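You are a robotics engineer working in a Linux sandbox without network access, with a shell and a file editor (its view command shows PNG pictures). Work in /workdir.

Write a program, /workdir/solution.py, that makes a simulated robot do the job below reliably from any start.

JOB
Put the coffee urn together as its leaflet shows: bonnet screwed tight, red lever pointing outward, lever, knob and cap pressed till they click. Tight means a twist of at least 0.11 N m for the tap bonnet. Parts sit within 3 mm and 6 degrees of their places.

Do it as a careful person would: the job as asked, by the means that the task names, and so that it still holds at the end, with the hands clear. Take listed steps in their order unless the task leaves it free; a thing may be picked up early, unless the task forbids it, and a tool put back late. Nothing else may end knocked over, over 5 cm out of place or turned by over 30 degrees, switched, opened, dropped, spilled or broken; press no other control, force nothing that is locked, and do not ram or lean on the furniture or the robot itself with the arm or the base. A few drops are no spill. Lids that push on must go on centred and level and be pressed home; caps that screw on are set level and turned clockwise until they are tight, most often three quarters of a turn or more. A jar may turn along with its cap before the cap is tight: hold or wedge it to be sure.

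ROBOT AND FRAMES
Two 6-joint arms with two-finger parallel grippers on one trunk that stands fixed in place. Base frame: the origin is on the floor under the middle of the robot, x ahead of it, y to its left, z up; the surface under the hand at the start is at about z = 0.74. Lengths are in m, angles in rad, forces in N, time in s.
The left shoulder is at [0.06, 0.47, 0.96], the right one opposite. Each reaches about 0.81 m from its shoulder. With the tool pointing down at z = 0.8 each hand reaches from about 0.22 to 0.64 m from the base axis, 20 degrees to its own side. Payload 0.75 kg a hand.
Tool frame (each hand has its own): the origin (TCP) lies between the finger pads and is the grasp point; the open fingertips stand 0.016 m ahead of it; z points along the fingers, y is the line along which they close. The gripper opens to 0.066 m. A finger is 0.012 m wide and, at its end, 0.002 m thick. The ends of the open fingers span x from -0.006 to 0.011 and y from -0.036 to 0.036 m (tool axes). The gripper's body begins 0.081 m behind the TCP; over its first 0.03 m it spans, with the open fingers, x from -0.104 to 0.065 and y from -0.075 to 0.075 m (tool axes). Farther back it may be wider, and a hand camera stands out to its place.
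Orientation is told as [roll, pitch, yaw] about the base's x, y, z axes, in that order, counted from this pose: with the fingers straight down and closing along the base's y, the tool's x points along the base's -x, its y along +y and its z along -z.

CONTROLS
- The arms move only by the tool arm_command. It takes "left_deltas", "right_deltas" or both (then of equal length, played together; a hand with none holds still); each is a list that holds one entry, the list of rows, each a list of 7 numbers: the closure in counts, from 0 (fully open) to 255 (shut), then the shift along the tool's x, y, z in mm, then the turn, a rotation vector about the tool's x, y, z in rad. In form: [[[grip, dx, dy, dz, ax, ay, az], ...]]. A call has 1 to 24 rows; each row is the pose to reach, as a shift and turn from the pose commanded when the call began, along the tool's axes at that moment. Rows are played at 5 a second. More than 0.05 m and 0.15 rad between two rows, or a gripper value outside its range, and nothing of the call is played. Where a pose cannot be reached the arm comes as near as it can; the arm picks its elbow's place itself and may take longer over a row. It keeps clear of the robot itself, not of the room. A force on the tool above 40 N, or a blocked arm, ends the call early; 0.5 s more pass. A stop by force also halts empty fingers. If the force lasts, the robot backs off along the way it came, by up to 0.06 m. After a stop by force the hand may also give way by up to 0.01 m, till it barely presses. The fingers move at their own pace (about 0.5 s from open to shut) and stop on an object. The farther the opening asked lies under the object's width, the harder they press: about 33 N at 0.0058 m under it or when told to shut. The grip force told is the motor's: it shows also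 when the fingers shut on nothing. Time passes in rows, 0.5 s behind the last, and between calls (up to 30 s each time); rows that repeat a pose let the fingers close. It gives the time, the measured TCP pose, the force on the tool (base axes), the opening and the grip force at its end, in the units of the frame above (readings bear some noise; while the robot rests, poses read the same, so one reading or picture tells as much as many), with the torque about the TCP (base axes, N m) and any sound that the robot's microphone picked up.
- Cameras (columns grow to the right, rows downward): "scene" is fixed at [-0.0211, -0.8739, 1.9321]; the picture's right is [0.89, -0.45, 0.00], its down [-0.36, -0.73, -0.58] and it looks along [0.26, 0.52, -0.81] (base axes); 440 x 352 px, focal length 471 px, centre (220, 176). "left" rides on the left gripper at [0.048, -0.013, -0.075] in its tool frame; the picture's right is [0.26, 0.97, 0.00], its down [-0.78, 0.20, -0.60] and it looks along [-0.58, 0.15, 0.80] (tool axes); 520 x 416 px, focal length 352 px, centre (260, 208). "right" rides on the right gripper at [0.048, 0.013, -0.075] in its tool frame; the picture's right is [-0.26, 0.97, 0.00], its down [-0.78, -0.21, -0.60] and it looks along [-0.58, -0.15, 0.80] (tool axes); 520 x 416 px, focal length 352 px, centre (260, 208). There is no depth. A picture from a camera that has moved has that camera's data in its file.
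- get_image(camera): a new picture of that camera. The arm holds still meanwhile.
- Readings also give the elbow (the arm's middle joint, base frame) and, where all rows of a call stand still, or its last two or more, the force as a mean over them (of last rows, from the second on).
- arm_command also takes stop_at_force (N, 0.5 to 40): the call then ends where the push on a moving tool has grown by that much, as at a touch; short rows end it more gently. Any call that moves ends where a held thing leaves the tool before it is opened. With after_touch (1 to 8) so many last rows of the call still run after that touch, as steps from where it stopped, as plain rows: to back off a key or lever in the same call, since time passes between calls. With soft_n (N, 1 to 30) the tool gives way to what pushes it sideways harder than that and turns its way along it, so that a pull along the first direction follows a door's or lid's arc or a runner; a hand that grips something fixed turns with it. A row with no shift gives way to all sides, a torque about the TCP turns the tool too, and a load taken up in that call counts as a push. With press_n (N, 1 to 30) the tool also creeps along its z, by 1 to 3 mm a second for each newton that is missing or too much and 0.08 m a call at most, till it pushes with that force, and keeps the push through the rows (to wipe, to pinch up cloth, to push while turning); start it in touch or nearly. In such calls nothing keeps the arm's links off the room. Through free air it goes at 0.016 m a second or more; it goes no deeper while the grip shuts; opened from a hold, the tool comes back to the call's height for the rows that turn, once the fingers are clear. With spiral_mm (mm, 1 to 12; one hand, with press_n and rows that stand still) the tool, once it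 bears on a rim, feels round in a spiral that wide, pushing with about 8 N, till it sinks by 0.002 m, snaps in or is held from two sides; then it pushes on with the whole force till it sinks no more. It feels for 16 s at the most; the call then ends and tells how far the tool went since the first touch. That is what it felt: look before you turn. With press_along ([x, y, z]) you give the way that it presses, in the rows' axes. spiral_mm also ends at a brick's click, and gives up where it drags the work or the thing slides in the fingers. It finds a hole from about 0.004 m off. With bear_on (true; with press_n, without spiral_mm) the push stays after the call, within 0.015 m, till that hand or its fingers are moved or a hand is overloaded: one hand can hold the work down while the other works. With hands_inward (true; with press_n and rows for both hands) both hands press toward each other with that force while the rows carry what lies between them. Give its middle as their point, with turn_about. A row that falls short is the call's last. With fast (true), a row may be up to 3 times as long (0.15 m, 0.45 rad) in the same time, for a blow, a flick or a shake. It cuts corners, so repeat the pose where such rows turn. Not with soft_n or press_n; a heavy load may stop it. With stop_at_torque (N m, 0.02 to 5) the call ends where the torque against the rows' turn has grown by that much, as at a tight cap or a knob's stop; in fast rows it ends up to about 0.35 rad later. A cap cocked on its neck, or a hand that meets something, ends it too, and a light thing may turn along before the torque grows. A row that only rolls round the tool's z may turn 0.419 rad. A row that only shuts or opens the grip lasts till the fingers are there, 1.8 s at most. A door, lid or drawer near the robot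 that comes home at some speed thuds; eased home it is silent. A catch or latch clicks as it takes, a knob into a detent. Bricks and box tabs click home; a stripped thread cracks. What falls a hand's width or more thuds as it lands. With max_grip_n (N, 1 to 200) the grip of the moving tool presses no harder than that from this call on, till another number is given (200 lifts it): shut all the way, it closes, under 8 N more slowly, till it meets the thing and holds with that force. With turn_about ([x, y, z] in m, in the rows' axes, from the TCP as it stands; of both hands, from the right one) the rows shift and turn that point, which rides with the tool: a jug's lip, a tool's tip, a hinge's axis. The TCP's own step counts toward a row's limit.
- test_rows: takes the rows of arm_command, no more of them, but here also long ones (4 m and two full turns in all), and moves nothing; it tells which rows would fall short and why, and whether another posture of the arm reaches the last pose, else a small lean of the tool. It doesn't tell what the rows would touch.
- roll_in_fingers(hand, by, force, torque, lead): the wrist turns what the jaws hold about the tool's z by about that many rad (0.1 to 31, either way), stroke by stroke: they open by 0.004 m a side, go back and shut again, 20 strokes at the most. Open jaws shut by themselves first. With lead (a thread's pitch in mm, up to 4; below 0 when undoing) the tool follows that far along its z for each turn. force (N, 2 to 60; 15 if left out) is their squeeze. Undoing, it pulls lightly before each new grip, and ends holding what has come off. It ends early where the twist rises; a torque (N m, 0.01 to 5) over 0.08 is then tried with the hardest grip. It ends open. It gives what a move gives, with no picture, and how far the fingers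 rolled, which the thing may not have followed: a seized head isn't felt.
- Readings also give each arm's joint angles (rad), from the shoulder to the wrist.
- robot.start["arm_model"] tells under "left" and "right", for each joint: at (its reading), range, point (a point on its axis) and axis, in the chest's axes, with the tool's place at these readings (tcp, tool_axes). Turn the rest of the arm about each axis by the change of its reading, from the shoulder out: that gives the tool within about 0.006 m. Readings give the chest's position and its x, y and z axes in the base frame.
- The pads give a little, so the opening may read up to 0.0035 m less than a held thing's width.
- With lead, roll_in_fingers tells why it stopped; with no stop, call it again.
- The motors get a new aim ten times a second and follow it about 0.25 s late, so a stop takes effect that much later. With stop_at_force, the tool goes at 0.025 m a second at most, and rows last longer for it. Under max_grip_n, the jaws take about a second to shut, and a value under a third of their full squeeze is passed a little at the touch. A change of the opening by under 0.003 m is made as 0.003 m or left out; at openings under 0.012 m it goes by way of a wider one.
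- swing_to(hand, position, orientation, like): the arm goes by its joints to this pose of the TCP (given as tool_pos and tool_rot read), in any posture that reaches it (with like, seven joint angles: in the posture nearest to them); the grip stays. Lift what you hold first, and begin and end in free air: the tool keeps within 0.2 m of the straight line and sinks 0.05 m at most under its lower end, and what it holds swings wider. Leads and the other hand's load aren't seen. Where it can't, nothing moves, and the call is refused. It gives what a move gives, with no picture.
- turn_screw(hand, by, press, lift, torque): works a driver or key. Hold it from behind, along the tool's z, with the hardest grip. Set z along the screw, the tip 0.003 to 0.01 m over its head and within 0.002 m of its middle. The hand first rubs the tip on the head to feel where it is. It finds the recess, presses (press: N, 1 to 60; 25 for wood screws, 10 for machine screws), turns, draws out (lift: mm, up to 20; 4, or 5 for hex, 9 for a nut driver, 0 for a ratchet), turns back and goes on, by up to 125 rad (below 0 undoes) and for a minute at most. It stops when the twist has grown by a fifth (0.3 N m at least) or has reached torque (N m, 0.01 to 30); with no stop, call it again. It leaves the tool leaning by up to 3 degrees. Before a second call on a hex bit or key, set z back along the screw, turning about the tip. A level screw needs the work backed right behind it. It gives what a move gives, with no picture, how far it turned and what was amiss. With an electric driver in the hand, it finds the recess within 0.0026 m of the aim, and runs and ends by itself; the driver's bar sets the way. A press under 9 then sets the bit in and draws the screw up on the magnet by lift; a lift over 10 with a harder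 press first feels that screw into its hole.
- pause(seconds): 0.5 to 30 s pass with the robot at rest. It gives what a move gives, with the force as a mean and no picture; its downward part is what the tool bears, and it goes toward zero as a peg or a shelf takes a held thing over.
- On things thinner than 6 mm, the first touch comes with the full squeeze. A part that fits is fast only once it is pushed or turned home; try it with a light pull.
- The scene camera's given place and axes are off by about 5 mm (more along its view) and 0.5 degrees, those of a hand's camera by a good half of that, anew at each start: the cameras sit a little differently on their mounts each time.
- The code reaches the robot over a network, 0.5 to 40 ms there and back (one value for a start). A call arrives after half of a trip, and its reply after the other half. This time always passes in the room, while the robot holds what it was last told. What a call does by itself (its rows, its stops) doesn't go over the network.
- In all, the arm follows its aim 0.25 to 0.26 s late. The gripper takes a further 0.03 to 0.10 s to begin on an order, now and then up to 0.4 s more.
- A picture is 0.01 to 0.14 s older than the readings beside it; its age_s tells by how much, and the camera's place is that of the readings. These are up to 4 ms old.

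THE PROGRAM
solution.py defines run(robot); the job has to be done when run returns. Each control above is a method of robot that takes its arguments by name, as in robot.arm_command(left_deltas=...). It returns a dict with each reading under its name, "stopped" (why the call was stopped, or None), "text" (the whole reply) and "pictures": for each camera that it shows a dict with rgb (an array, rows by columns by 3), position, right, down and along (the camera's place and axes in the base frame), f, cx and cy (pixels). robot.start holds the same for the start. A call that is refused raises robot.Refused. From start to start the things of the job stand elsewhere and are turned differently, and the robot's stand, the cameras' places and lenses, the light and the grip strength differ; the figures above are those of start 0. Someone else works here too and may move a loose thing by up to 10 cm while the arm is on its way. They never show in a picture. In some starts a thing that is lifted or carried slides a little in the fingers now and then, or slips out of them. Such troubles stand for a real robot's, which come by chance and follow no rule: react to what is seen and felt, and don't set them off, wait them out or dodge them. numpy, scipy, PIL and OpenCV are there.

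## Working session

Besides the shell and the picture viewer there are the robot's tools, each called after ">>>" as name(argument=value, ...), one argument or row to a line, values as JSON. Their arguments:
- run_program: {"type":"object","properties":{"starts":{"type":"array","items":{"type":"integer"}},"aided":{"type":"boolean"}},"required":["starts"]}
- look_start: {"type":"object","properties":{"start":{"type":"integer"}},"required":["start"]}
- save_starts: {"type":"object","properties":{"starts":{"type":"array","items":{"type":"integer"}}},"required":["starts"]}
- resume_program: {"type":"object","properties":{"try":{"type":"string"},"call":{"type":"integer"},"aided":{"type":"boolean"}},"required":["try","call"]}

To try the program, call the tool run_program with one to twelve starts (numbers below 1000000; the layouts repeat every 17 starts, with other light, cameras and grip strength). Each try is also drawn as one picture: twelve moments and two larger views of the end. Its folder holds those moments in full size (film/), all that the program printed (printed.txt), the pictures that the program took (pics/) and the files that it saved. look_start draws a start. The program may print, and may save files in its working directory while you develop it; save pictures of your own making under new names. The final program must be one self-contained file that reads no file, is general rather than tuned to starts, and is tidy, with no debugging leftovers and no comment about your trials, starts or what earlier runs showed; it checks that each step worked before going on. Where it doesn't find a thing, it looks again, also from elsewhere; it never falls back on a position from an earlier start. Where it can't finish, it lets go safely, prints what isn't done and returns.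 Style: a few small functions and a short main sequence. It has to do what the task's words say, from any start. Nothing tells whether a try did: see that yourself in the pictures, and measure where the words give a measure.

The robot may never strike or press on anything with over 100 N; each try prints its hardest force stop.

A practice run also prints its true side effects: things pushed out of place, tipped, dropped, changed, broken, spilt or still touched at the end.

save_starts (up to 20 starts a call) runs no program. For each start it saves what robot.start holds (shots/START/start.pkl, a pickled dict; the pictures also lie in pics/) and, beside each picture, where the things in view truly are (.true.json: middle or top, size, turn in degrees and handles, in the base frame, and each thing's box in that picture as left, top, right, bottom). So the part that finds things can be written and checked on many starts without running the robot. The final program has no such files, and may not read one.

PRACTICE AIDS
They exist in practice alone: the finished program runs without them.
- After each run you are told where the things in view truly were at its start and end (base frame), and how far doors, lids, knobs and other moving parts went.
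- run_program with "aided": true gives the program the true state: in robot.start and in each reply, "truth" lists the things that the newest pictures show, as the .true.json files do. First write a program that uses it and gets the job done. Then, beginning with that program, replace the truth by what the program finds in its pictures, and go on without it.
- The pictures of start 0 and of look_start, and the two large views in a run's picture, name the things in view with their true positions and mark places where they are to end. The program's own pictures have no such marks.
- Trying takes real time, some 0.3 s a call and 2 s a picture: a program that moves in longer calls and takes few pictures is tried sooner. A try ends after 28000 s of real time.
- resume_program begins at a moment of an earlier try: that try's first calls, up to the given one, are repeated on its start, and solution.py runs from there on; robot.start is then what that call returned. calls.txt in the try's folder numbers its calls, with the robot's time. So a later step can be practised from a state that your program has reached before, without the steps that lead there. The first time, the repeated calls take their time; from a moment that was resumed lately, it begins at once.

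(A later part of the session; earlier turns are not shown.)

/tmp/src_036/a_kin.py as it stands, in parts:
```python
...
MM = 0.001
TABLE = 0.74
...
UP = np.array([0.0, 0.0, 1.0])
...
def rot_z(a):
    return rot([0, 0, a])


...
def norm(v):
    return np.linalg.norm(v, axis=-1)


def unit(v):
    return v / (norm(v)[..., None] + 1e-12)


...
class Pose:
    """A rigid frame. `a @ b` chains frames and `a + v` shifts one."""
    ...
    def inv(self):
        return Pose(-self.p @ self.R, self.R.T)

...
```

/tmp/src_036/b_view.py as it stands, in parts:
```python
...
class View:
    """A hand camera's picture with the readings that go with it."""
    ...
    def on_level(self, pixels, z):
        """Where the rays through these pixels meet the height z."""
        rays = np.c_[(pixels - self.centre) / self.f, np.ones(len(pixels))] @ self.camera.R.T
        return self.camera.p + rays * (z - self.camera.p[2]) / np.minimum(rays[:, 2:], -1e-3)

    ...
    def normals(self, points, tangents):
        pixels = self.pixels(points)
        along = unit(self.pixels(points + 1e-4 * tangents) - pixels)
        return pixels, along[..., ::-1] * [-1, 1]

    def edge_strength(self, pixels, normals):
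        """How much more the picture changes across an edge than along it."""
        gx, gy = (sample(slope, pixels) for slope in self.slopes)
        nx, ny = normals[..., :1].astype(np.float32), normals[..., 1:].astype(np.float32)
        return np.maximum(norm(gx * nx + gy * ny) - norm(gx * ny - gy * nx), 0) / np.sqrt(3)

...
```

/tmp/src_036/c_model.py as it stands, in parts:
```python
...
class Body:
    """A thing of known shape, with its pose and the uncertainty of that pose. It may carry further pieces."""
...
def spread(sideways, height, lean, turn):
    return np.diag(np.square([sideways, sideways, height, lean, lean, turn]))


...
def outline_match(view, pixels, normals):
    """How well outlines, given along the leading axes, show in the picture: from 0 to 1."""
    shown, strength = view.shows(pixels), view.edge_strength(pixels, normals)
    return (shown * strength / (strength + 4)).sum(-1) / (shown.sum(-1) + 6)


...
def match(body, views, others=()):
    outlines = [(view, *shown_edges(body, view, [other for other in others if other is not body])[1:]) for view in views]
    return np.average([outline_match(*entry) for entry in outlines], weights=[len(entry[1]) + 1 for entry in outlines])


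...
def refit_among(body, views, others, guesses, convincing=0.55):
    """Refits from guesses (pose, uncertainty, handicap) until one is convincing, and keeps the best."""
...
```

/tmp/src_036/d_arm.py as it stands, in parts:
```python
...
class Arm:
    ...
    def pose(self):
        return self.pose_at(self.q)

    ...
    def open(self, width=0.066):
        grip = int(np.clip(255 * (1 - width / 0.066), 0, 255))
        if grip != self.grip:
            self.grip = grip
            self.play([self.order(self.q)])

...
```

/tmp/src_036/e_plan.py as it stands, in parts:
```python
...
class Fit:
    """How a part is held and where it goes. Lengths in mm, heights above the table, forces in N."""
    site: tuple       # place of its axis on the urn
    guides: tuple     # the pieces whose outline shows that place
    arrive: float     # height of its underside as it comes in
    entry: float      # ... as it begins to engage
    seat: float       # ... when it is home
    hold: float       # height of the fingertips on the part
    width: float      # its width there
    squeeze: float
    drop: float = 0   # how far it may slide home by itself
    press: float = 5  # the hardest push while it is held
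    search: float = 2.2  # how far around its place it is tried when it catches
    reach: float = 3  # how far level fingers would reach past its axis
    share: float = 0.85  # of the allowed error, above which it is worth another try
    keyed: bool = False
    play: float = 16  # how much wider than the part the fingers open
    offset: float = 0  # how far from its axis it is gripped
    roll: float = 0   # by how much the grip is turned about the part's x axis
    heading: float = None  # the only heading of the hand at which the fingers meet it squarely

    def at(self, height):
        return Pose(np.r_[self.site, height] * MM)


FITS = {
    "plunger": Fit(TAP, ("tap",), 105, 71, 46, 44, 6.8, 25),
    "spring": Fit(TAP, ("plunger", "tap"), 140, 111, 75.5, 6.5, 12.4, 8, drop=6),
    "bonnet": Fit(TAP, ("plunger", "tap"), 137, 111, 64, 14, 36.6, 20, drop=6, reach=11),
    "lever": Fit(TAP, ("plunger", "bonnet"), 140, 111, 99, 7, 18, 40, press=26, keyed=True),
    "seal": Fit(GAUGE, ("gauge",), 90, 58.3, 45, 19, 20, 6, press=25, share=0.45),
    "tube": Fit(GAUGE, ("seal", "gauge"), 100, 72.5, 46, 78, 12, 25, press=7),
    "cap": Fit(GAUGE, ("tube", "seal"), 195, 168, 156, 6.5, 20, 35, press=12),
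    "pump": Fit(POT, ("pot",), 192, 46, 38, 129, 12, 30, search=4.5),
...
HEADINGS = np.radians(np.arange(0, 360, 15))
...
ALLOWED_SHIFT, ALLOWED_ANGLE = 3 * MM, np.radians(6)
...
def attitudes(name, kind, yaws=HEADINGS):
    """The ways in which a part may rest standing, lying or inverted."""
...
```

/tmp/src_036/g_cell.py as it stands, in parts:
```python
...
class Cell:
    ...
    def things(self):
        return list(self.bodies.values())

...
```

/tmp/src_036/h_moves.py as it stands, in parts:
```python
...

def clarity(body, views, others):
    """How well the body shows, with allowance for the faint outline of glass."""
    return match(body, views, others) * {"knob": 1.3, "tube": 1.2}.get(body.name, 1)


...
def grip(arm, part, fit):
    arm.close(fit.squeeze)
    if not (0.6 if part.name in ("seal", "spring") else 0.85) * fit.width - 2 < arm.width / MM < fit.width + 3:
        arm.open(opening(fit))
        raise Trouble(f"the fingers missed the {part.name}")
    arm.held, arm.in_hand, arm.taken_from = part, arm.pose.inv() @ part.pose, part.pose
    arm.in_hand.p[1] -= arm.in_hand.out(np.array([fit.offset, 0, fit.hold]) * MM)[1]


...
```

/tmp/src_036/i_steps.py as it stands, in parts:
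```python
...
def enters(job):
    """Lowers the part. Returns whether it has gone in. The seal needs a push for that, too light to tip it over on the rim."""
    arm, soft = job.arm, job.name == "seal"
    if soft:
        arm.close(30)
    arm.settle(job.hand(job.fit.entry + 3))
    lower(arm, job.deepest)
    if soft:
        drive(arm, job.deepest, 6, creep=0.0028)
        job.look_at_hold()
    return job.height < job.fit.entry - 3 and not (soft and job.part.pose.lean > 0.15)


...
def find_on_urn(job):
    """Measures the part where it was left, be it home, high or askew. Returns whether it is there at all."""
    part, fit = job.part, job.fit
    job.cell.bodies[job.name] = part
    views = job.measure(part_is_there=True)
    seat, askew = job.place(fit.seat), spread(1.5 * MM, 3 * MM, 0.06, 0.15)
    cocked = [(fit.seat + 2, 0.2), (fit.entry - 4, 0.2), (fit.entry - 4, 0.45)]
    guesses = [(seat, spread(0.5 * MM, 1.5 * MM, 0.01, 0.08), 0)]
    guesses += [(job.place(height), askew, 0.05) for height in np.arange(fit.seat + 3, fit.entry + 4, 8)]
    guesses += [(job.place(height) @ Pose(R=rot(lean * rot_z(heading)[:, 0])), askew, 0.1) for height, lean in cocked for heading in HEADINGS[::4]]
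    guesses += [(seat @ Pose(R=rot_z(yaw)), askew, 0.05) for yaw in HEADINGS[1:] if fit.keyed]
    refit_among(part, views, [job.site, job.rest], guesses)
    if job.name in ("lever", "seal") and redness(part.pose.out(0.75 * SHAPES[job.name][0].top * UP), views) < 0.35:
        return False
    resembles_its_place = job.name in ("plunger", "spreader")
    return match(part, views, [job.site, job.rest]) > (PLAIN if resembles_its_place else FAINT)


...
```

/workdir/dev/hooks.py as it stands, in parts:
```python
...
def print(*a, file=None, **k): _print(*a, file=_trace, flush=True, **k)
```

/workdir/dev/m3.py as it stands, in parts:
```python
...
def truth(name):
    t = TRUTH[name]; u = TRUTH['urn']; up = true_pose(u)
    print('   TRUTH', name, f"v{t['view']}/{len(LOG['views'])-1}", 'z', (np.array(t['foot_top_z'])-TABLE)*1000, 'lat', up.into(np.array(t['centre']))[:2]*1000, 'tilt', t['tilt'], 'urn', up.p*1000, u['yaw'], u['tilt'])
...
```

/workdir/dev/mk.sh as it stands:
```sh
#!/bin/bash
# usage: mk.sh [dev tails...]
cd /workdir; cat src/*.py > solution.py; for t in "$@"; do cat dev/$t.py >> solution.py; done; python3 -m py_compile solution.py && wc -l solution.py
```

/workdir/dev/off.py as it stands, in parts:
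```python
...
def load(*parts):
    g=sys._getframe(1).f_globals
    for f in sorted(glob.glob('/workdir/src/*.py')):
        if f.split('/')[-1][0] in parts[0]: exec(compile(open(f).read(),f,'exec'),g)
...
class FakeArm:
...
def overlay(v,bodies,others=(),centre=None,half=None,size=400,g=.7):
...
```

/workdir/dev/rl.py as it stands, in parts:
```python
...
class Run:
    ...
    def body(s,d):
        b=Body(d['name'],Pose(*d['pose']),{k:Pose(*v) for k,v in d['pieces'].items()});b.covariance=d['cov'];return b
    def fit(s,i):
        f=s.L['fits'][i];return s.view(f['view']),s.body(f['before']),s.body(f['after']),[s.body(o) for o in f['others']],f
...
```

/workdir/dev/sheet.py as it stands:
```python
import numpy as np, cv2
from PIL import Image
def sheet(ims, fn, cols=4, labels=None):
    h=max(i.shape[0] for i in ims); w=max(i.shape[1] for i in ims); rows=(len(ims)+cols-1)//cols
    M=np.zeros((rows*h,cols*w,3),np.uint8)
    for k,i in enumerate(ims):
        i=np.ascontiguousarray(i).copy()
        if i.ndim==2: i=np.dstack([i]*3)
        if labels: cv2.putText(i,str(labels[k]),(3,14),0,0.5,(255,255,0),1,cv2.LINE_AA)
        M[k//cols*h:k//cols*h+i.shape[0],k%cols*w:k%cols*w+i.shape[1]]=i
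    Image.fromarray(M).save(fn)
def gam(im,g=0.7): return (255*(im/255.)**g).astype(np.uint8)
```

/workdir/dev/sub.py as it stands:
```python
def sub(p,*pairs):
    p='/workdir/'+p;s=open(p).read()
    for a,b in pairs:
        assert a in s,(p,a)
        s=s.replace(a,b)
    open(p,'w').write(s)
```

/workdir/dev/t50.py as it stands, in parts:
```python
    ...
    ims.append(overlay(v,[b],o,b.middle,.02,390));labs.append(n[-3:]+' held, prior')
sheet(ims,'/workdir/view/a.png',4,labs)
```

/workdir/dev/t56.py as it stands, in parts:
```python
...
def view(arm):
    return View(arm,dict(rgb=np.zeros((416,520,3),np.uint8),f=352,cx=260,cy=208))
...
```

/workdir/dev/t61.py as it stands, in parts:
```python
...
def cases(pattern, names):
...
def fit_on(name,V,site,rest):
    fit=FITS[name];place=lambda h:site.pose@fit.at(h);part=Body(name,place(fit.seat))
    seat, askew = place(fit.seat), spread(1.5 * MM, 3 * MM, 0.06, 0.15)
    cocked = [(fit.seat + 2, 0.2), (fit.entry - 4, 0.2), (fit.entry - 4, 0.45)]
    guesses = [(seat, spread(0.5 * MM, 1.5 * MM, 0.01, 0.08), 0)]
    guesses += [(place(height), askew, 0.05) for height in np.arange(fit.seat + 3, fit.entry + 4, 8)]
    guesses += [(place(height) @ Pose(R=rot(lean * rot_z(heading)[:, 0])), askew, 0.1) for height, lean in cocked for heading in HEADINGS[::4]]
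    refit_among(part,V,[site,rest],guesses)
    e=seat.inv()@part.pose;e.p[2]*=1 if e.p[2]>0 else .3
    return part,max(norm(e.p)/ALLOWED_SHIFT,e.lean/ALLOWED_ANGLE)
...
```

```bash
cd /workdir/dev; cat > t63.py <<'E'
from t61 import *
def rings(part, views, radius, heights):
    outward = np.array([part.pose.R @ rot_z(angle)[:, 0] for angle in HEADINGS])
    rings = np.array([part.pose.out(height * MM * UP) + radius * MM * outward for height in heights]), np.cross(part.pose.axis, outward)
    return np.mean([outline_match(view, *view.normals(*rings)) for view in views],0)
def lines(part,V,lo,hi):
    out=[]
    for v in V:
        side=unit(np.cross(part.pose.axis,v.camera.p-part.pose.p))
        P=part.pose.out(np.arange(lo,hi,.25)[:,None,None]*MM*UP)+np.linspace(-3,3,7)[:,None]*MM*side
        px,n=v.normals(P,side);s=v.edge_strength(px,n);out.append((s/(s+4)).mean(1))
    return np.mean(out,0)
def sc(p,V):
    a=rings(p,V,3,np.arange(3,15,.5)).reshape(4,-1).mean(1);b=lines(p,V,3,15).reshape(4,-1).mean(1)
    return a.mean(),a.min(),b.mean(),b.min()
C=[];ims=[]
for pat in sys.argv[1].split(','):
    for run,name,there,V,site,rest in cases(pat,['spring']):
        part,e=fit_on(name,V,site,rest);seat=Body('spring',site.pose@FITS['spring'].at(75.5))
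        C.append((there,sc(part,V)+sc(seat,V)))
        if (there and C[-1][1][3]<.17) or (not there and C[-1][1][2]>.13): ims.append((overlay(V[1],[part],[site,rest],seat.middle,.03,250),f"{run[4:]} {there} {C[-1][1][2]:.2f} {C[-1][1][3]:.2f}"))
np.set_printoptions(precision=2,suppress=True)
for k in(True,False):
    A=np.sort([c[1] for c in C if c[0]==k],0);print(k,len(A));print(A[:3] if k else A[-3:]);print('med',np.median(A,0))
sheet([x[0] for x in ims[:12]],'/workdir/view/a.png',6,[x[1] for x in ims[:12]])
E
time timeout 400 python3 t63.py 023,027,029,035
```

```text
True 36
[[0.09 0.06 0.14 0.01 0.10 0.05 0.14 0.02]
 [0.10 0.06 0.17 0.02 0.10 0.06 0.16 0.02]
 [0.16 0.06 0.18 0.02 0.17 0.10 0.16 0.02]]
med [0.20 0.13 0.24 0.04 0.20 0.12 0.26 0.05]
False 37
[[0.13 0.10 0.17 0.07 0.24 0.23 0.02 0.01]
 [0.17 0.15 0.18 0.10 0.25 0.23 0.02 0.01]
 [0.27 0.24 0.18 0.15 0.25 0.23 0.02 0.01]]
med [0.06 0.04 0.06 0.02 0.21 0.20 0.01 0.00]
real	2m25.460s
user	2m26.019s
sys	0m3.805s
```

View /workdir/view/a.png

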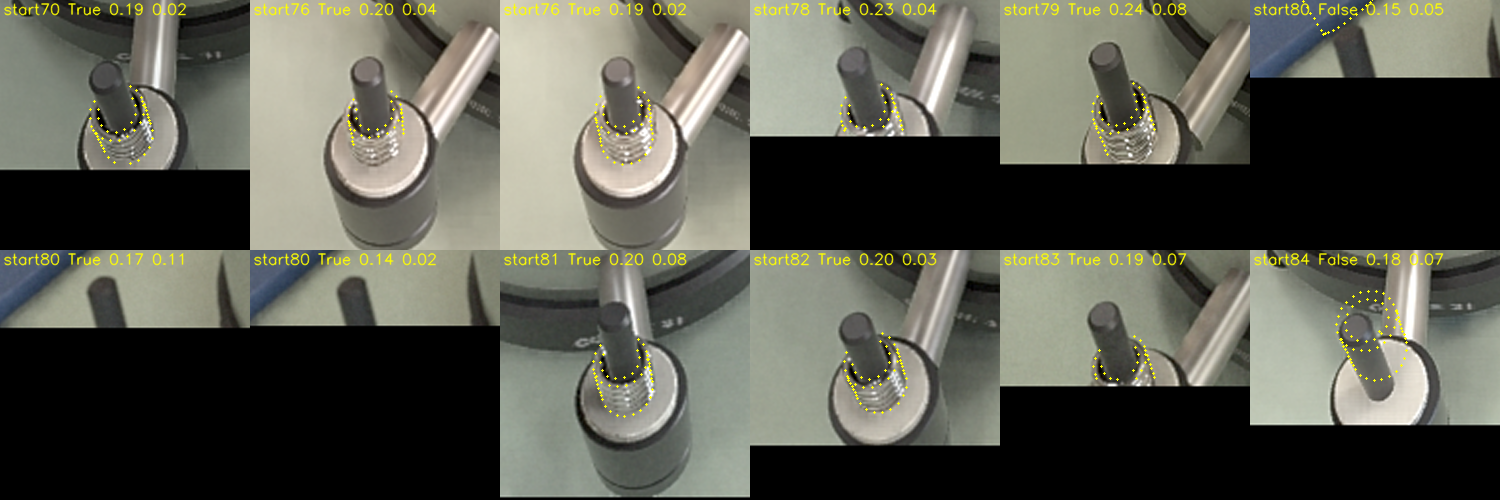

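```bash
cd /workdir/dev; cat > t64.py <<'E'
from t61 import *
import json
def coils(spring, views):
    strengths = []
    for view in views:
        across = unit(np.cross(spring.pose.axis, view.camera.p - spring.pose.p))
        points = spring.pose.p + np.mgrid[3:15:0.25, -3:4].reshape(2, -1).T * MM @ [spring.pose.axis, across]
        strengths.append(outline_match(view, *view.normals(points, across)))
    return strengths
def sc(p,V): return f"{match(p,V):.2f}/"+'/'.join(f"{c:.2f}" for c in coils(p,V))
if sys.argv[1]=='179':
  d='/workdir/runs/036_start179';F=[f for n,f in sorted((int(f.split('/')[-1].split('_')[0]),f) for f in glob.glob(d+'/pics/*.png')) if n];ims=[]
  for k,px,kind in((54,(315,235),'lying'),(55,(193,268),'lying'),(125,(322,238),'lying'),(127,(318,268),'lying'),(92,(322,274),'lying'),(130,(327,242),'standing'),(120,(316,238),'standing'),(186,(345,232),'lying'),(88,(360,180),'lying')):
    j=json.load(open(F[k][:-3]+'json'));a=FakeArm('right');a.q=np.zeros(6);a.width=.066
    v=View(a,dict(rgb=cv2.imread(F[k])[...,::-1].copy(),f=j['f'],cx=j['cx'],cy=j['cy']));v.camera=Pose(j['position'],np.c_[j['right'],j['down'],j['along']]);v.clear[3:-3,3:-3]=1
    spot=v.on_level(np.array([[519.,415]])-px,TABLE+.007)[0]*[1,1,0]+TABLE*UP;p=Body('spring',Pose())
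    refit_among(p,[v],[],[(q+spot,spread(4*MM,2.5*MM,.06,.12),0) for q in attitudes('spring',kind)],convincing=1)
    ims.append((overlay(v,[p],[],p.middle,.03,250),f"{k} {sc(p,[v])}"))
  sheet([x[0] for x in ims],'/workdir/view/a.png',5,[x[1] for x in ims])
else:
  for d in sorted(glob.glob('/workdir/runs/0[23]*/log.pkl')):
    if d.split('/')[-2][:3] not in sys.argv[1]: continue
    r=Run(d.split('/')[-2]);F=r.L['fits'];out=[]
    if 'cal' not in r.L: continue
    for k,f in enumerate(F):
        last=k+1==len(F) or F[k+1]['view']!=f['view']
        if f['after']['name']=='spring' and last and (f['tag'].startswith(('examine','fit_as')) or f['tag']=='locate*' and f['views']==sorted(f['views']) and len(f['views'])<3):
            same=[g for g in F[max(0,k-80):k+1] if g['view']==f['view'] and g['after']['name']=='spring'];g=max(same,key=lambda g:g['quality'])
            V=[r.view(i) for i in f['views']][-2 if f['tag']!='locate*' else -1:];p=r.body(g['after']);t=V[-1].truth.get('spring')
            ok=t and norm((p.middle-t['centre'])[:2])<.012
            out.append(f"{f['tag'][0]}{'T' if ok else 'F'}{'l' if p.fallen else 's'} "+sc(p,V))
    print(d.split('/')[-2],' '.join(out),flush=True)
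E
(timeout 280 python3 t64.py 027,029,035 > /tmp/a1.txt 2>&1 &) ; time timeout 280 python3 t64.py 179; sleep 15; cat /tmp/a1.txt
```

```text
027_start124 lTs 0.34/0.28 lTs 0.37/0.40
027_start125 lTs 0.54/0.35 lTs 0.53/0.44
027_start126 lTs 0.45/0.38 lTs 0.41/0.49
027_start127 lTs 0.50/0.26 lTs 0.45/0.34 lTs 0.51/0.42 lTs 0.43/0.37
027_start128 lTs 0.53/0.36 lTs 0.40/0.32
027_start129 lTs 0.56/0.39 lTs 0.49/0.48
027_start130 lTs 0.46/0.42 lTs 0.47/0.38
027_start131 lTs 0.43/0.40 lTs 0.44/0.40
029_start141 lTs 0.39/0.41 lTs 0.42/0.40
029_start144 lTs 0.48/0.40 lTs 0.49/0.43 lTs 0.39/0.28 lTs 0.35/0.29
029_start145 lTs 0.50/0.32 lTs 0.50/0.30
029_start147 lTs 0.50/0.42 lTs 0.48/0.46
029_start148 lTs 0.42/0.34 lTs 0.43/0.41
029_start149 lTs 0.65/0.50 lTs 0.65/0.37 lTs 0.48/0.33 lTs 0.42/0.29
029_start151 lTs 0.46/0.41 lTs 0.45/0.40
029_start156 lTs 0.54/0.39 lTs 0.46/0.41
035_start119 lTs 0.44/0.34 lTs 0.45/0.39 eTs 0.55/0.27/0.42 lTs 0.55/0.37 lTs 0.46/0.37
035_start121 lTs 0.43/0.38 lTs 0.36/0.31 eTs 0.41/0.38/0.29 lTs 0.44/0.40 lTs 0.48/0.38
035_start124 lTs 0.32/0.32 lTs 0.31/0.41 eTs 0.30/0.31/0.29 lTs 0.27/0.37 lTs 0.32/0.35
035_start127 lTs 0.47/0.33 lTs 0.43/0.34 eFl 0.41/0.19/0.19 eFl 0.43/0.20/0.18 eFl 0.42/0.20/0.19 eFl 0.40/0.19/0.23 eFl 0.40/0.15/0.19 eFl 0.18/0.17/0.20 eFl 0.17/0.23/0.27 eFl 0.20/0.19/0.17
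035_start129 lTs 0.45/0.50 lTs 0.44/0.51 eTs 0.51/0.34/0.42 lTs 0.53/0.43 lTs 0.51/0.44
035_start131 lTs 0.40/0.44 lTs 0.37/0.46 eTs 0.53/0.30/0.43 lTs 0.44/0.45 lTs 0.48/0.41
035_start132 lTs 0.61/0.43 lTs 0.61/0.38 eTs 0.51/0.34/0.30 lTs 0.53/0.37 lTs 0.46/0.40 lTs 0.41/0.30 lTs 0.37/0.39
035_start134 lTs 0.41/0.40 lTs 0.42/0.49 eTs 0.55/0.33/0.36 lTs 0.61/0.48 lTs 0.52/0.40 eFl 0.42/0.16/0.15 eFl 0.47/0.15/0.14 eFl 0.40/0.15/0.17 eFl 0.47/0.16/0.13 eFl 0.29/0.17/0.23 eFl 0.39/0.16/0.27 eFl 0.26/0.15/0.32
real	0m11.536s
user	0m11.074s
sys	0m0.985s
```

View /workdir/view/a.png

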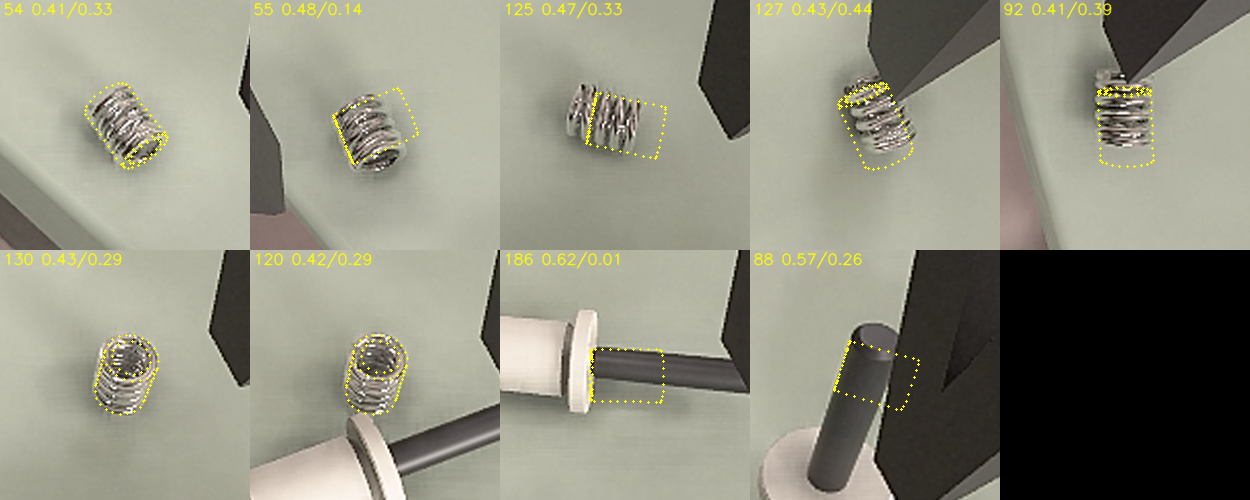

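```bash
cd /workdir; awk 'NR>=378 && NR<=411 {printf "%s:%s:%s ", $1,$2,substr($4,1,5)}' runs/036_start180/calls.txt; echo; grep -h ": " runs/03[146]*/printed.txt | sort | uniq -c | sort -rn; grep -l "lever is not on" runs/0*/trace.txt; for f in runs/0{27,29,35}*/trace.txt; do grep -v "  fit" $f | sed -n '/== lever/,/== seal/p' | grep -E "lowered|engaged|push|INSPECT" | tail -n 30| awk '/engaged/{printf "%s ",$2} /push/{n++; f=$3} /INSPECT/{printf "(%d pushes to %s N) %s %s | ", n,f,$3,$4; n=0} END{print ""}'; done
```

```text
378:618.9:get_i 379:621.0:arm_c 380:621.0:get_i 381:624.1:arm_c 382:624.1:get_i 383:626.8:arm_c 384:628.1:arm_c 385:629.4:arm_c 386:630.7:arm_c 387:632.0:arm_c 388:633.5:arm_c 389:634.6:arm_c 390:635.7:arm_c 391:636.8:arm_c 392:637.9:arm_c 393:639.1:arm_c 394:640.2:arm_c 395:641.3:arm_c 396:642.4:arm_c 397:643.5:arm_c 398:644.6:arm_c 399:645.8:arm_c 400:646.7:arm_c 401:648.0:arm_c 402:649.3:arm_c 403:650.6:arm_c 404:651.9:arm_c 405:653.2:arm_c 406:655.1:arm_c 407:656.3:arm_c 408:657.9:arm_c 409:657.9:get_i 410:659.8:arm_c 411:659.8:get_i 
      5 seal: the fingers missed the seal
      4 spring: the fingers missed the spring
      3 seal: the seal slipped out of the fingers
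      2 pump: the pump slipped out of the fingers
      1 spring: the spring slipped out of the fingers
      1 spring: the spring is not where it was
      1 spring: the spring is not on the urn
      1 spring: the spring has shifted in the fingers
      1 spreader: the spreader does not sit right
      1 seal: the urn is not where it was
      1 seal: the seal is not where it was
      1 seal: the right arm has no clear way
      1 plunger: the urn is not where it was
      1 plunger: the urn has been moved
      1 lid: the urn is not where it was
      1 lever: the lever is not where it was
      1 lever: the lever is not on the urn
      1 basket: the basket slipped out of the fingers
      1 basket: the basket is not where it was
      1 Not done: spring, bonnet, lever, seal, tube, cap, pump, basket, spreader, lid, knob.
      1 Not done: seal, tube, cap, pump, basket, spreader, lid, knob.
runs/019_start34/trace.txt
h101.0 (5 pushes to 12 N) True 0.32 | 
h99.1 (4 pushes to 8 N) True 0.33 | 
h99.5 (3 pushes to 6 N) True 0.49 | 
h99.5 (5 pushes to 10 N) True 0.40 | 
h98.4 (2 pushes to 5 N) True 0.11 | 
h98.4 (3 pushes to 6 N) True 0.21 | 
h98.9 (4 pushes to 11 N) True 0.13 | 
h97.8 (4 pushes to 10 N) True 0.47 | 
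h100.3 (4 pushes to 10 N) True 0.23 | 
h99.6 (11 pushes to 26 N) True 0.38 | (6 pushes to 11 N) True 0.29 | 
h99.0 (4 pushes to 9 N) True 0.10 | 
h102.0 (4 pushes to 10 N) True 0.17 | 
h98.2 (4 pushes to 9 N) True 0.29 | 
h100.4 (4 pushes to 10 N) True 0.09 | 
h99.5 (5 pushes to 12 N) True 0.31 | 
h100.4 (3 pushes to 8 N) True 0.12 | 
h98.9 (7 pushes to 15 N) True 0.26 | (6 pushes to 16 N) True 0.28 | 
h100.2 (5 pushes to 12 N) True 0.39 | 
h102.8 (6 pushes to 15 N) True 0.16 | 

h100.6 (3 pushes to 7 N) True 0.08 | 
h98.2 (4 pushes to 9 N) True 0.22 | 
h98.4 (4 pushes to 9 N) True 0.09 | 
```

```bash
cd /workdir; cat > solution.py <<'E'
def run(robot):
    r = robot.get_image(camera="right")
    print(robot.start["right_tool_pos"], robot.start["right_contact_force"], robot.start["right_gripper_width"])
    for t in r.get("truth") or []:
        if t["name"] in ("tap lever", "tap plunger", "tap bonnet"):
            print(t["name"], t["centre"], t["tilt"], t["yaw"])
E
```

```text
(no output)
```

>>> resume_program(
  try="036_start180",
  call=388,
  aided=true,
)

```text
start 180: the program ran to its end; ended at 633 s after 1 calls; force stops 0; side effects: urn lever is still touched; picture: runs/037_start180/film.png
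truly, at the start (base frame, m): coffee urn middle [0.486, -0.009, 0.827], turned -92.0 degrees; pump tube middle [0.293, -0.365, 0.817], turned 151.0 degrees; grounds basket middle [0.45, -0.32, 0.768], turned -90.0 degrees; water spreader middle [0.307, 0.261, 0.762], turned 104.0 degrees; urn lid middle [0.48, 0.342, 0.763], turned -83.0 degrees; tap plunger middle [0.318, -0.276, 0.777], turned -45.0 degrees; tap spring middle [0.318, -0.432, 0.752], turned -124.0 degrees; gauge seal middle [0.344, -0.541, 0.753], turned -130.0 degrees; gauge tube middle [0.405, -0.45, 0.805], turned -90.0 degrees; sight knob middle [0.338, 0.372, 0.758], turned -132.0 degrees; tap bonnet middle [0.251, -0.526, 0.757], turned 152.0 degrees; tap lever middle [0.257, -0.264, 0.752], turned 20.0 degrees; gauge cap middle [0.48, -0.528, 0.748], turned -114.0 degrees; parts tray middle [0.37, -0.365, 0.755], turned -90.0 degrees; parts tray middle [0.42, 0.32, 0.746], turned -83.0 degrees; coffee urn leaflet middle [0.776, -0.145, 0.873], turned -79.0 degrees
truly, at the end (base frame, m): coffee urn middle [0.484, -0.012, 0.827], turned -91.0 degrees; pump tube middle [0.295, -0.366, 0.817], turned 151.0 degrees; grounds basket middle [0.452, -0.321, 0.768], turned -90.0 degrees; water spreader middle [0.307, 0.261, 0.762], turned 104.0 degrees; urn lid middle [0.48, 0.342, 0.763], turned -83.0 degrees; gauge seal middle [0.344, -0.541, 0.753], turned -130.0 degrees; gauge tube middle [0.41, -0.453, 0.805], turned -91.0 degrees; sight knob middle [0.338, 0.372, 0.758], turned -132.0 degrees; tap bonnet middle [0.379, 0.016, 0.821], turned -70.0 degrees; tap lever middle [0.358, 0.016, 0.863], turned -90.0 degrees; gauge cap middle [0.48, -0.528, 0.748], turned -114.0 degrees; parts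 tray middle [0.42, 0.32, 0.746], turned -83.0 degrees; parts tray middle [0.375, -0.368, 0.755], turned -90.0 degrees; coffee urn leaflet middle [0.776, -0.145, 0.873], turned -79.0 degrees
[0.3771, 0.0197, 0.8754] [2.6, 5.3, 1.5] 0.0166
tap plunger [0.379, 0.016, 0.819] 1 26.0
tap bonnet [0.379, 0.016, 0.821] 0 -70.0
tap lever [0.358, 0.016, 0.863] 2 -90.0
```

```bash
cd /workdir; ls runs/037_start180/pics | tail -3; cd dev; python3 - <<'E'
from sheet import *
import glob,cv2
d='/workdir/runs/036_start180';F=[f for n,f in sorted((int(f.split('/')[-1].split('_')[0]),f) for f in glob.glob(d+'/pics/*.png')) if n]
G=sorted(glob.glob('/workdir/runs/037_start180/pics/*right.png'))[-1]
ims=[cv2.resize(gam(cv2.imread(f)[::-1,::-1,::-1].copy())[176:416,160:400],(480,480),interpolation=cv2.INTER_CUBIC) for f in (F[76],F[77],G)]
sheet(ims,'/workdir/view/a.png',3,['76','77','after lowering'])
E
```

```text
430_right.json
430_right.png
```

View /workdir/view/a.png

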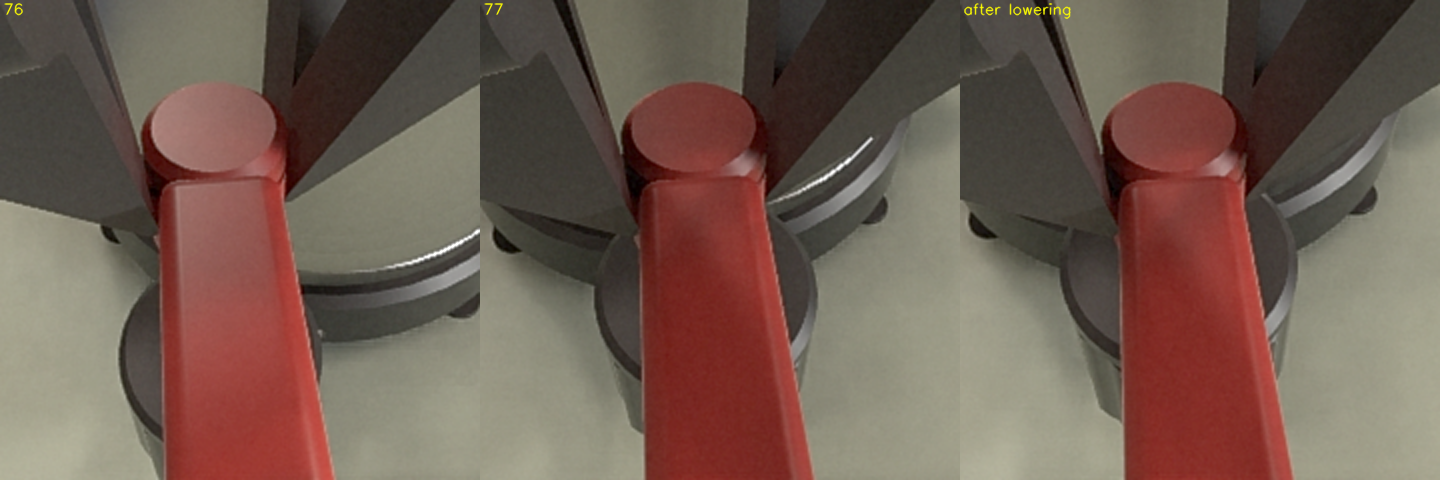

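```bash
cd /workdir; dev/mk.sh; python3 - <<'E'
import glob,re,collections
H=collections.defaultdict(list)
for f in sorted(glob.glob('runs/0*/trace.txt')):
    if f[5:8] not in('023','027','028','029','030','033','035'): continue
    n=None
    for l in open(f):
        if l.startswith('== '): n=l.split()[1]
        m=re.match(r' engaged h([\d.]+)',l)
        if m: H[n].append(float(m.group(1)))
for n,h in H.items():
    h.sort();print(n,len(h),'low',h[:3],'med',h[len(h)//2],'high',h[-7:])
E
```

```text
1971 solution.py
plunger 44 low [43.9, 43.9, 44.2] med 45.7 high [59.5, 60.4, 62.2, 62.3, 63.3, 67.8, 67.9]
spring 44 low [75.1, 76.0, 76.1] med 77.6 high [80.9, 97.3, 97.6, 99.0, 105.5, 106.1, 107.4]
bonnet 41 low [69.7, 69.8, 70.0] med 70.6 high [72.0, 72.3, 72.7, 78.6, 93.6, 98.1, 103.8]
lever 36 low [97.4, 97.8, 98.1] med 99.3 high [100.4, 100.5, 100.6, 101.0, 102.0, 102.8, 105.1]
seal 45 low [43.5, 44.0, 44.0] med 55.6 high [58.3, 58.3, 59.0, 59.2, 59.4, 59.4, 59.5]
tube 36 low [42.7, 43.1, 43.3] med 45.2 high [53.6, 56.1, 60.3, 61.7, 62.9, 65.9, 66.2]
cap 36 low [156.4, 156.7, 157.2] med 158.6 high [159.5, 159.9, 160.2, 160.4, 161.0, 162.9, 164.1]
pump 34 low [37.7, 37.8, 38.3] med 39.3 high [40.2, 40.2, 40.3, 41.1, 41.2, 41.3, 41.5]
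basket 34 low [109.2, 110.5, 111.1] med 114.1 high [148.1, 158.2, 160.4, 178.8, 179.0, 180.0, 180.8]
spreader 36 low [154.5, 154.9, 155.2] med 155.8 high [157.9, 160.9, 161.2, 165.9, 167.7, 168.6, 180.8]
lid 36 low [163.4, 164.0, 164.8] med 167.5 high [171.1, 171.1, 171.4, 171.4, 171.7, 172.2, 172.6]
knob 34 low [197.0, 197.1, 197.1] med 197.5 high [198.2, 198.4, 198.6, 200.8, 201.6, 201.7, 202.2]
```

```bash
cd /workdir; for f in runs/0{23,27,29,35}*/trace.txt; do grep -v "  fit" $f | grep -B4 -A7 -E "engaged h(17[89]|180|10[4-7]|67|16[2-4]\.[19])" | grep -E "lowered|engaged|push|INSPECT|hold" | cut -c1-130 | awk -v f=$f 'NR==1{print f} {print}'; done | head -130
```

```text
runs/023_start79/trace.txt
  hold err [-4.4  0.3  2.6] lean 1/1 w19.2
  hold err [-4.4  0.1  3.2] lean 0/0 w19.2
 lowered r left [-0.2 -0.2 64.8] F [-4.9 -4.5 -3.1]
 engaged h178.8 lat [-0.7 -0.4]
  push r 2 left [-0.9 -0.9 56.3] F [-0.6 -1.3 -0.3] w19.2
  push r 0 left [ 0.0 -0.1 54.2] F [0.3 1.0 1.4] w19.2
  push r 0 left [-0.1 -0.1 50.4] F [1.2 2.5 0.9] w19.2
  push r 0 left [-0.4 -0.2 47.4] F [2.0 1.7 1.7] w19.2
  push r 0 left [-0.3 -0.1 45.7] F [1.4 1.5 2.0] w19.2
  push r 0 left [-0.1  0.2 42.7] F [1.1 0.1 0.8] w19.2
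  push r 0 left [-0.1  0.5 41.1] F [ 0.5 -0.6  1.5] w19.2
runs/023_start82/trace.txt
  hold err [ 2.9 -0.6  1.1] lean 0/7 w17.2
 lowered r left [ 0.5  1.4 14.3] F [-3.8 -5.9  0.1]
  hold err [ 2.4 -1.0  0.8] lean 0/7 w17.2
 lowered r left [ 0.5  1.7 10.1] F [-3.8 -6.7 -1.1]
 engaged h105.1 lat [0.6 1.8]
  push r 2 left [-0.4  0.8  5.1] F [-0.5 -1.6  1.5] w17.2
  push r 0 left [-0.3  1.0  3.8] F [-4.7 -6.5  2.4] w17.2
  push r 1 left [0.1 1.4 2.8] F [ 1.3  4.0 11.4] w16.8
  push r 2 left [0.2 1.4 2.4] F [ 1.6  2.8 13.3] w17.2
  push r 5 left [0.1 1.5 1.8] F [-0.5 -0.9 11.6] w16.8
  push r 7 left [-0.1  1.5  1.7] F [ 1.9  2.5 14.9] w16.8
  hold err [ 2.3 -1.2  0.8] lean 0/0 w19.1
 lowered r left [-0.0  0.9 70.6] F [-4.8 -4.3 -2.1]
 lowered r left [ 1.2  1.9 71.9] F [6.7 5.7 4.8]
 lowered r left [ 1.6  0.8 66.0] F [1.9 2.8 0.3]
 engaged h180.0 lat [1.9 0.5]
  push r 2 left [ 0.6 -0.4 64.9] F [-1.5 -0.3  0.1] w19.1
  push r 3 left [-0.5 -1.6 58.6] F [-5.7 -6.5 -2.4] w19.1
  push r 0 left [ 0.6 -1.1 57.2] F [-0.6 -1.2 -0.2] w19.1
  push r 1 left [ 1.4 -0.5 53.6] F [1.6 1.1 1.5] w19.1
  push r -0 left [ 2.2  0.2 52.4] F [ 0.7 -0.2  2.0] w19.1
  push r 1 left [ 1.7 -1.1 47.2] F [-1.3 -1.2 -0.6] w19.1
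  push r -0 left [ 2.1  0.0 42.1] F [0.9 0.1 0.0] w19.1
runs/023_start84/trace.txt
  hold err [-1.8  0.0 -0.5] lean 0/0 w5.7
  hold err [-1.3  0.6 -0.3] lean 0/0 w5.7
 lowered r left [ 0.1  0.4 25.9] F [-1.6 -1.3 -0.5]
 engaged h67.9 lat [0.3 0.4]
  push r 2 left [-0.1 -0.2 22.2] F [1.8 2.3 2.6] w5.7
  push r 0 left [-0.3 -0.3 20.0] F [-1.2 -1.6  1.5] w5.7
  push r 0 left [-0.3 -0.4 17.0] F [-1.8 -3.0  1.6] w5.7
  push r 0 left [ 0.3  0.4 14.5] F [1.5 1.2 2.3] w5.7
  push r 0 left [ 0.1  0.1 11.3] F [1.7 2.3 1.5] w5.7
  push r 0 left [0.0 0.3 8.8] F [-0.5 -0.3  2.0] w5.7
  push r 0 left [-0.2 -0.0  5.4] F [0.3 0.5 2.3] w5.7
runs/027_start127/trace.txt
  hold err [-1.4  0.8  1.9] lean 1/1 w18.9
 lowered r left [ 1.3  0.9 75.2] F [2.9 3.9 0.7]
  hold err [-0.9  0.2  1.3] lean 0/0 w18.9
 lowered r left [ 0.6  0.3 65.0] F [-4.9 -5.4 -2.8]
 engaged h179.0 lat [0.6 0.0]
  push r 2 left [ 0.4 -1.0 61.0] F [1.8 2.8 1.1] w18.9
  push r 0 left [ 1.4 -0.4 61.4] F [3.1 3.4 1.4] w18.9
  push r 4 left [ 0.6 -1.2 55.3] F [0.1 0.6 0.7] w18.9
  push r 1 left [ 1.3 -0.2 48.0] F [3.0 3.3 1.2] w18.9
  push r 0 left [ 1.1 -0.5 38.7] F [ 4.3  4.5 -0.6] w18.9
  push r 0 left [ 0.5 -0.7 31.5] F [3.2 3.7 0.8] w18.9
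  push r 0 left [ 1.3  0.1 30.4] F [-0.5 -0.1  1.5] w18.9
  hold err [-2.9 -0.4  3.2] lean 1/1 w21.2
  hold err [-2.5 -0.9  2.8] lean 0/0 w21.2
 lowered l left [ 0.2 -1.2 25.8] F [ 1.9 -1.3 -0.2]
 engaged h180.8 lat [ 0.3 -1.5]
  push l 2 left [ 0.1 -0.2 18.2] F [-0.1  0.0  1.7] w21.2
  push l -0 left [ 0.3 -0.5 15.0] F [ 1.6 -1.5  1.7] w21.2
  push l -0 left [ 0.2 -0.5 12.0] F [ 0.4 -1.8  1.7] w21.2
  push l -0 left [-0.3  0.0  7.4] F [ 2.1 -1.9  0.7] w21.2
  push l -0 left [-0.4 -0.1  5.8] F [ 0.5 -0.6  1.5] w21.2
  push l 1 left [-0.8  0.2  1.1] F [ 2.4 -1.4  2.8] w21.2
  push l -0 left [-0.6  0.2  1.0] F [-1.0  1.0  3.5] w21.2
runs/029_start141/trace.txt
  hold err [-3.0 -1.0  2.5] lean 1/0 w5.8
  hold err [-2.8 -1.1  2.8] lean 1/1 w5.8
 lowered r left [ 0.2  0.3 25.8] F [-1.7 -2.3 -1.3]
 engaged h67.8 lat [0.1 0.6]
  push r 2 left [-0.9 -1.3 17.8] F [-2.6 -2.4  0.9] w5.8
  push r 0 left [-1.1 -1.6 12.9] F [-1.8 -3.2  1.5] w5.8
  push r 0 left [-1.3 -0.7  9.9] F [-0.7 -1.5  1.9] w5.8
  push r 0 left [-1.6 -0.3  7.8] F [-0.1 -0.4  1.5] w5.8
  push r 0 left [-1.6 -0.7  5.1] F [-0.7 -1.7  1.7] w5.8
  push r 0 left [-1.5 -0.7  3.4] F [-3.8 -4.1  4.2] w5.8
  push r 1 left [-0.9  0.2  3.3] F [0.4 1.4 4.8] w5.8
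runs/029_start145/trace.txt
  hold err [-0.0 -0.3  2.8] lean 1/1 w19.2
  hold err [0.6 0.1 3.0] lean 0/0 w19.2
 lowered r left [ 0.3  0.7 66.8] F [2.0 1.9 0.4]
 engaged h180.8 lat [-0.1  0.8]
  push r 2 left [-0.3  0.0 58.8] F [-2.0 -1.6  0.3] w19.2
  push r 0 left [ 0.8  1.0 55.3] F [1.6 1.3 1.1] w19.2
  push r 0 left [ 1.0  1.0 51.3] F [2.9 2.1 1.6] w19.2
  push r 0 left [ 0.8  0.6 47.1] F [3.4 3.1 0.3] w19.2
  push r 0 left [ 0.4  0.1 44.4] F [-1.2 -1.0  0.8] w19.2
  push r 0 left [ 0.5  0.4 43.7] F [0.9 0.2 1.4] w19.2
  push r 2 left [-0.1 -0.0 37.2] F [ 0.6 -0.9  0.4] w19.2
runs/029_start149/trace.txt
  hold err [-0.6 -0.6  1.4] lean 0/0 w12.9
  hold err [ 0.2 -0.1  1.5] lean 0/0 w12.9
 lowered l left [ 1.4 -0.6 28.0] F [ 0.7 -1.1  0.9]
 engaged h105.5 lat [ 1.4 -0.8]
 INSPECT spring True 0.39 d[0.0 0.4 1.1] lean 0.4 yaw -0 fast False TRUE v42 d[-1.4  1.2  0.3] tilt 0 yaw 175 urn [583.0  62.0] -8
runs/035_start124/trace.txt
  hold err [ 5.6  1.4 -3.5] lean 3/180 w18.8
  hold err [ 6.2  2.0 -3.2] lean 0/178 w18.8
 lowered r left [ 0.4  0.8 12.8] F [-2.7 -2.3 -0.8]
 engaged h162.9 lat [0.5 0.9]
  push r 2 left [ 0.9  0.7 12.6] F [2.5 2.9 8.1] w18.8
  push r 5 left [ 1.0 -0.1 11.6] F [ 3.5  2.1 10.5] w18.8
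  push r 6 left [-0.0 -1.2  9.7] F [-1.1 -0.4  8.5] w18.8
  push r 6 left [-3.7 -4.1 -6.0] F [ 0.8 -0.5  1.5] w18.8
 INSPECT cap False 0.05 d[ 0.1 -0.0 -0.2] lean 0.1 yaw -0 fast False TRUE v217 d[ 900.0  497.0 -894.5] tilt 87 yaw 89 urn [559.0  
runs/035_start132/trace.txt
  hold err [ 0.9 -1.0  1.3] lean 0/1 w13.0
  hold err [ 0.7 -0.8  1.1] lean 0/1 w13.0
 lowered l left [ 1.3 -0.1 28.6] F [ 0.6 -0.3 -0.1]
 engaged h106.1 lat [ 1.3 -0.1]
 INSPECT spring True 0.08 d[-0.2  0.0 -0.2] lean 0.3 yaw -0 fast False TRUE v90 d[-1.4  0.2  0.3] tilt 0 yaw 144 urn [583.0  62.0]
```

```bash
cd /workdir/dev; python3 - <<'E'
from sub import sub
sub('src/e_plan.py',
('''    drop: float = 0   # how far it may slide home by itself
''','''    depth: float = 3  # how far past its entry it has to get to be surely in
    drop: float = 0   # how far it may slide home by itself
'''),
('7, 18, 40, press=26, keyed=True)','7, 18, 40, depth=5.5, press=26, search=3, keyed=True)'),
('6.5, 20, 35, press=12)','6.5, 20, 35, depth=5.5, press=12)'))
sub('src/h_moves.py',
('''def clarity(body, views, others):
    """How well the body shows, with allowance for the faint outline of glass."""
    return match(body, views, others) * {"knob": 1.3, "tube": 1.2}.get(body.name, 1)
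''','''def stripes(spring, views):
    """How well coils show across the spring. Its outline alone is easily taken for other things."""
    found = []
    for view in views:
        across = unit(np.cross(spring.pose.axis, view.camera.p - spring.pose.p))
        points = spring.pose.p + np.mgrid[3:15:0.25, -3:4].reshape(2, -1).T * MM @ [spring.pose.axis, across]
        found.append(outline_match(view, *view.normals(points, across)))
    return np.mean(found)


def clarity(body, views, others):
    """How well the body shows, with allowance for the faint outlines of glass and wire."""
    score = match(body, views, others)
    if body.name == "spring":
        score = min(score, stripes(body, views))
    return score * {"knob": 1.3, "tube": 1.2, "spring": 1.4}.get(body.name, 1)
'''),
('''(0.6 if part.name in ("seal", "spring") else 0.85)''','''(0.6 if part.name == "seal" else 0.85)'''))
sub('src/i_steps.py',
('job.height < job.fit.entry - 3 and not','job.height < job.fit.entry - job.fit.depth and not'),
('''    guesses = [(seat, spread(0.5 * MM, 1.5 * MM, 0.01, 0.08), 0)]
''','''    guesses = [(seat, spread(0.5 * MM, 1.5 * MM, 0.01, 0.08), 0)]
    if job.name == "spring":  # on the stem it can rest nowhere else
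        refit_among(part, views, [job.site, job.rest], guesses)
        return stripes(part, views) > 0.08
'''),
('job.name in ("plunger", "spreader")','job.name in ("plunger", "spreader", "lid")'))
E
cat > t65.py <<'E'
from t61 import *
S={True:[],False:[],None:[]}
for pat in sys.argv[1].split(','):
    for run,name,there,V,site,rest in cases(pat,['spring']):
        seat=site.pose@FITS['spring'].at(75.5);p=Body('spring',seat)
        refit_among(p,V,[site,rest],[(seat, spread(0.5 * MM, 1.5 * MM, 0.01, 0.08), 0)])
        e=seat.inv()@p.pose;e.p[2]*=1 if e.p[2]>0 else .3
        S[there].append((stripes(p,V),max(norm(e.p)/ALLOWED_SHIFT,e.lean/ALLOWED_ANGLE)))
for k in S: print(k,' '.join(f"{a:.2f}({e:.1f})" for a,e in sorted(S[k])))
E
time python3 t65.py 022,023,027,029,030,035
```

```text
True 0.10(0.3) 0.14(0.0) 0.14(0.1) 0.16(0.2) 0.17(0.2) 0.17(0.2) 0.18(0.2) 0.18(0.1) 0.18(0.2) 0.18(0.1) 0.19(0.2) 0.19(0.1) 0.19(0.3) 0.20(0.2) 0.20(0.1) 0.21(0.3) 0.21(0.4) 0.21(0.2) 0.22(0.3) 0.22(0.3) 0.22(0.4) 0.22(0.4) 0.22(0.2) 0.22(0.2) 0.23(0.1) 0.24(0.1) 0.24(0.1) 0.24(0.4) 0.24(0.1) 0.24(0.1) 0.24(0.0) 0.25(0.3) 0.26(0.1) 0.26(0.4) 0.26(0.1) 0.27(0.1) 0.27(0.0) 0.27(0.1) 0.28(0.2) 0.29(0.2) 0.31(0.2) 0.31(0.1) 0.34(0.1) 0.36(0.2) 0.41(0.2) 0.43(0.1) 0.43(0.2) 0.44(0.1)
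False 0.00(0.1) 0.00(0.2) 0.00(0.2) 0.00(1.4) 0.00(0.2) 0.00(0.1) 0.01(0.5) 0.01(1.2) 0.01(0.0) 0.01(0.2) 0.01(0.3) 0.01(0.0) 0.01(0.5) 0.01(0.1) 0.01(1.3) 0.01(0.1) 0.01(0.0) 0.01(0.6) 0.01(0.5) 0.01(0.5) 0.01(0.1) 0.01(0.5) 0.01(0.1) 0.01(0.1) 0.01(0.1) 0.01(0.5) 0.01(0.1) 0.01(0.5) 0.01(0.7) 0.01(1.3) 0.01(0.4) 0.01(0.8) 0.01(0.0) 0.01(0.4) 0.01(0.9) 0.02(0.2) 0.02(1.2) 0.02(0.9) 0.02(0.1) 0.02(0.4) 0.02(0.5) 0.02(0.2) 0.02(1.3) 0.02(0.4) 0.03(0.3) 0.03(1.1) 0.03(1.4) 0.03(0.8) 0.04(1.1) 0.04(1.4)
None 
real	0m10.819s
user	0m8.350s
sys	0m1.845s
```

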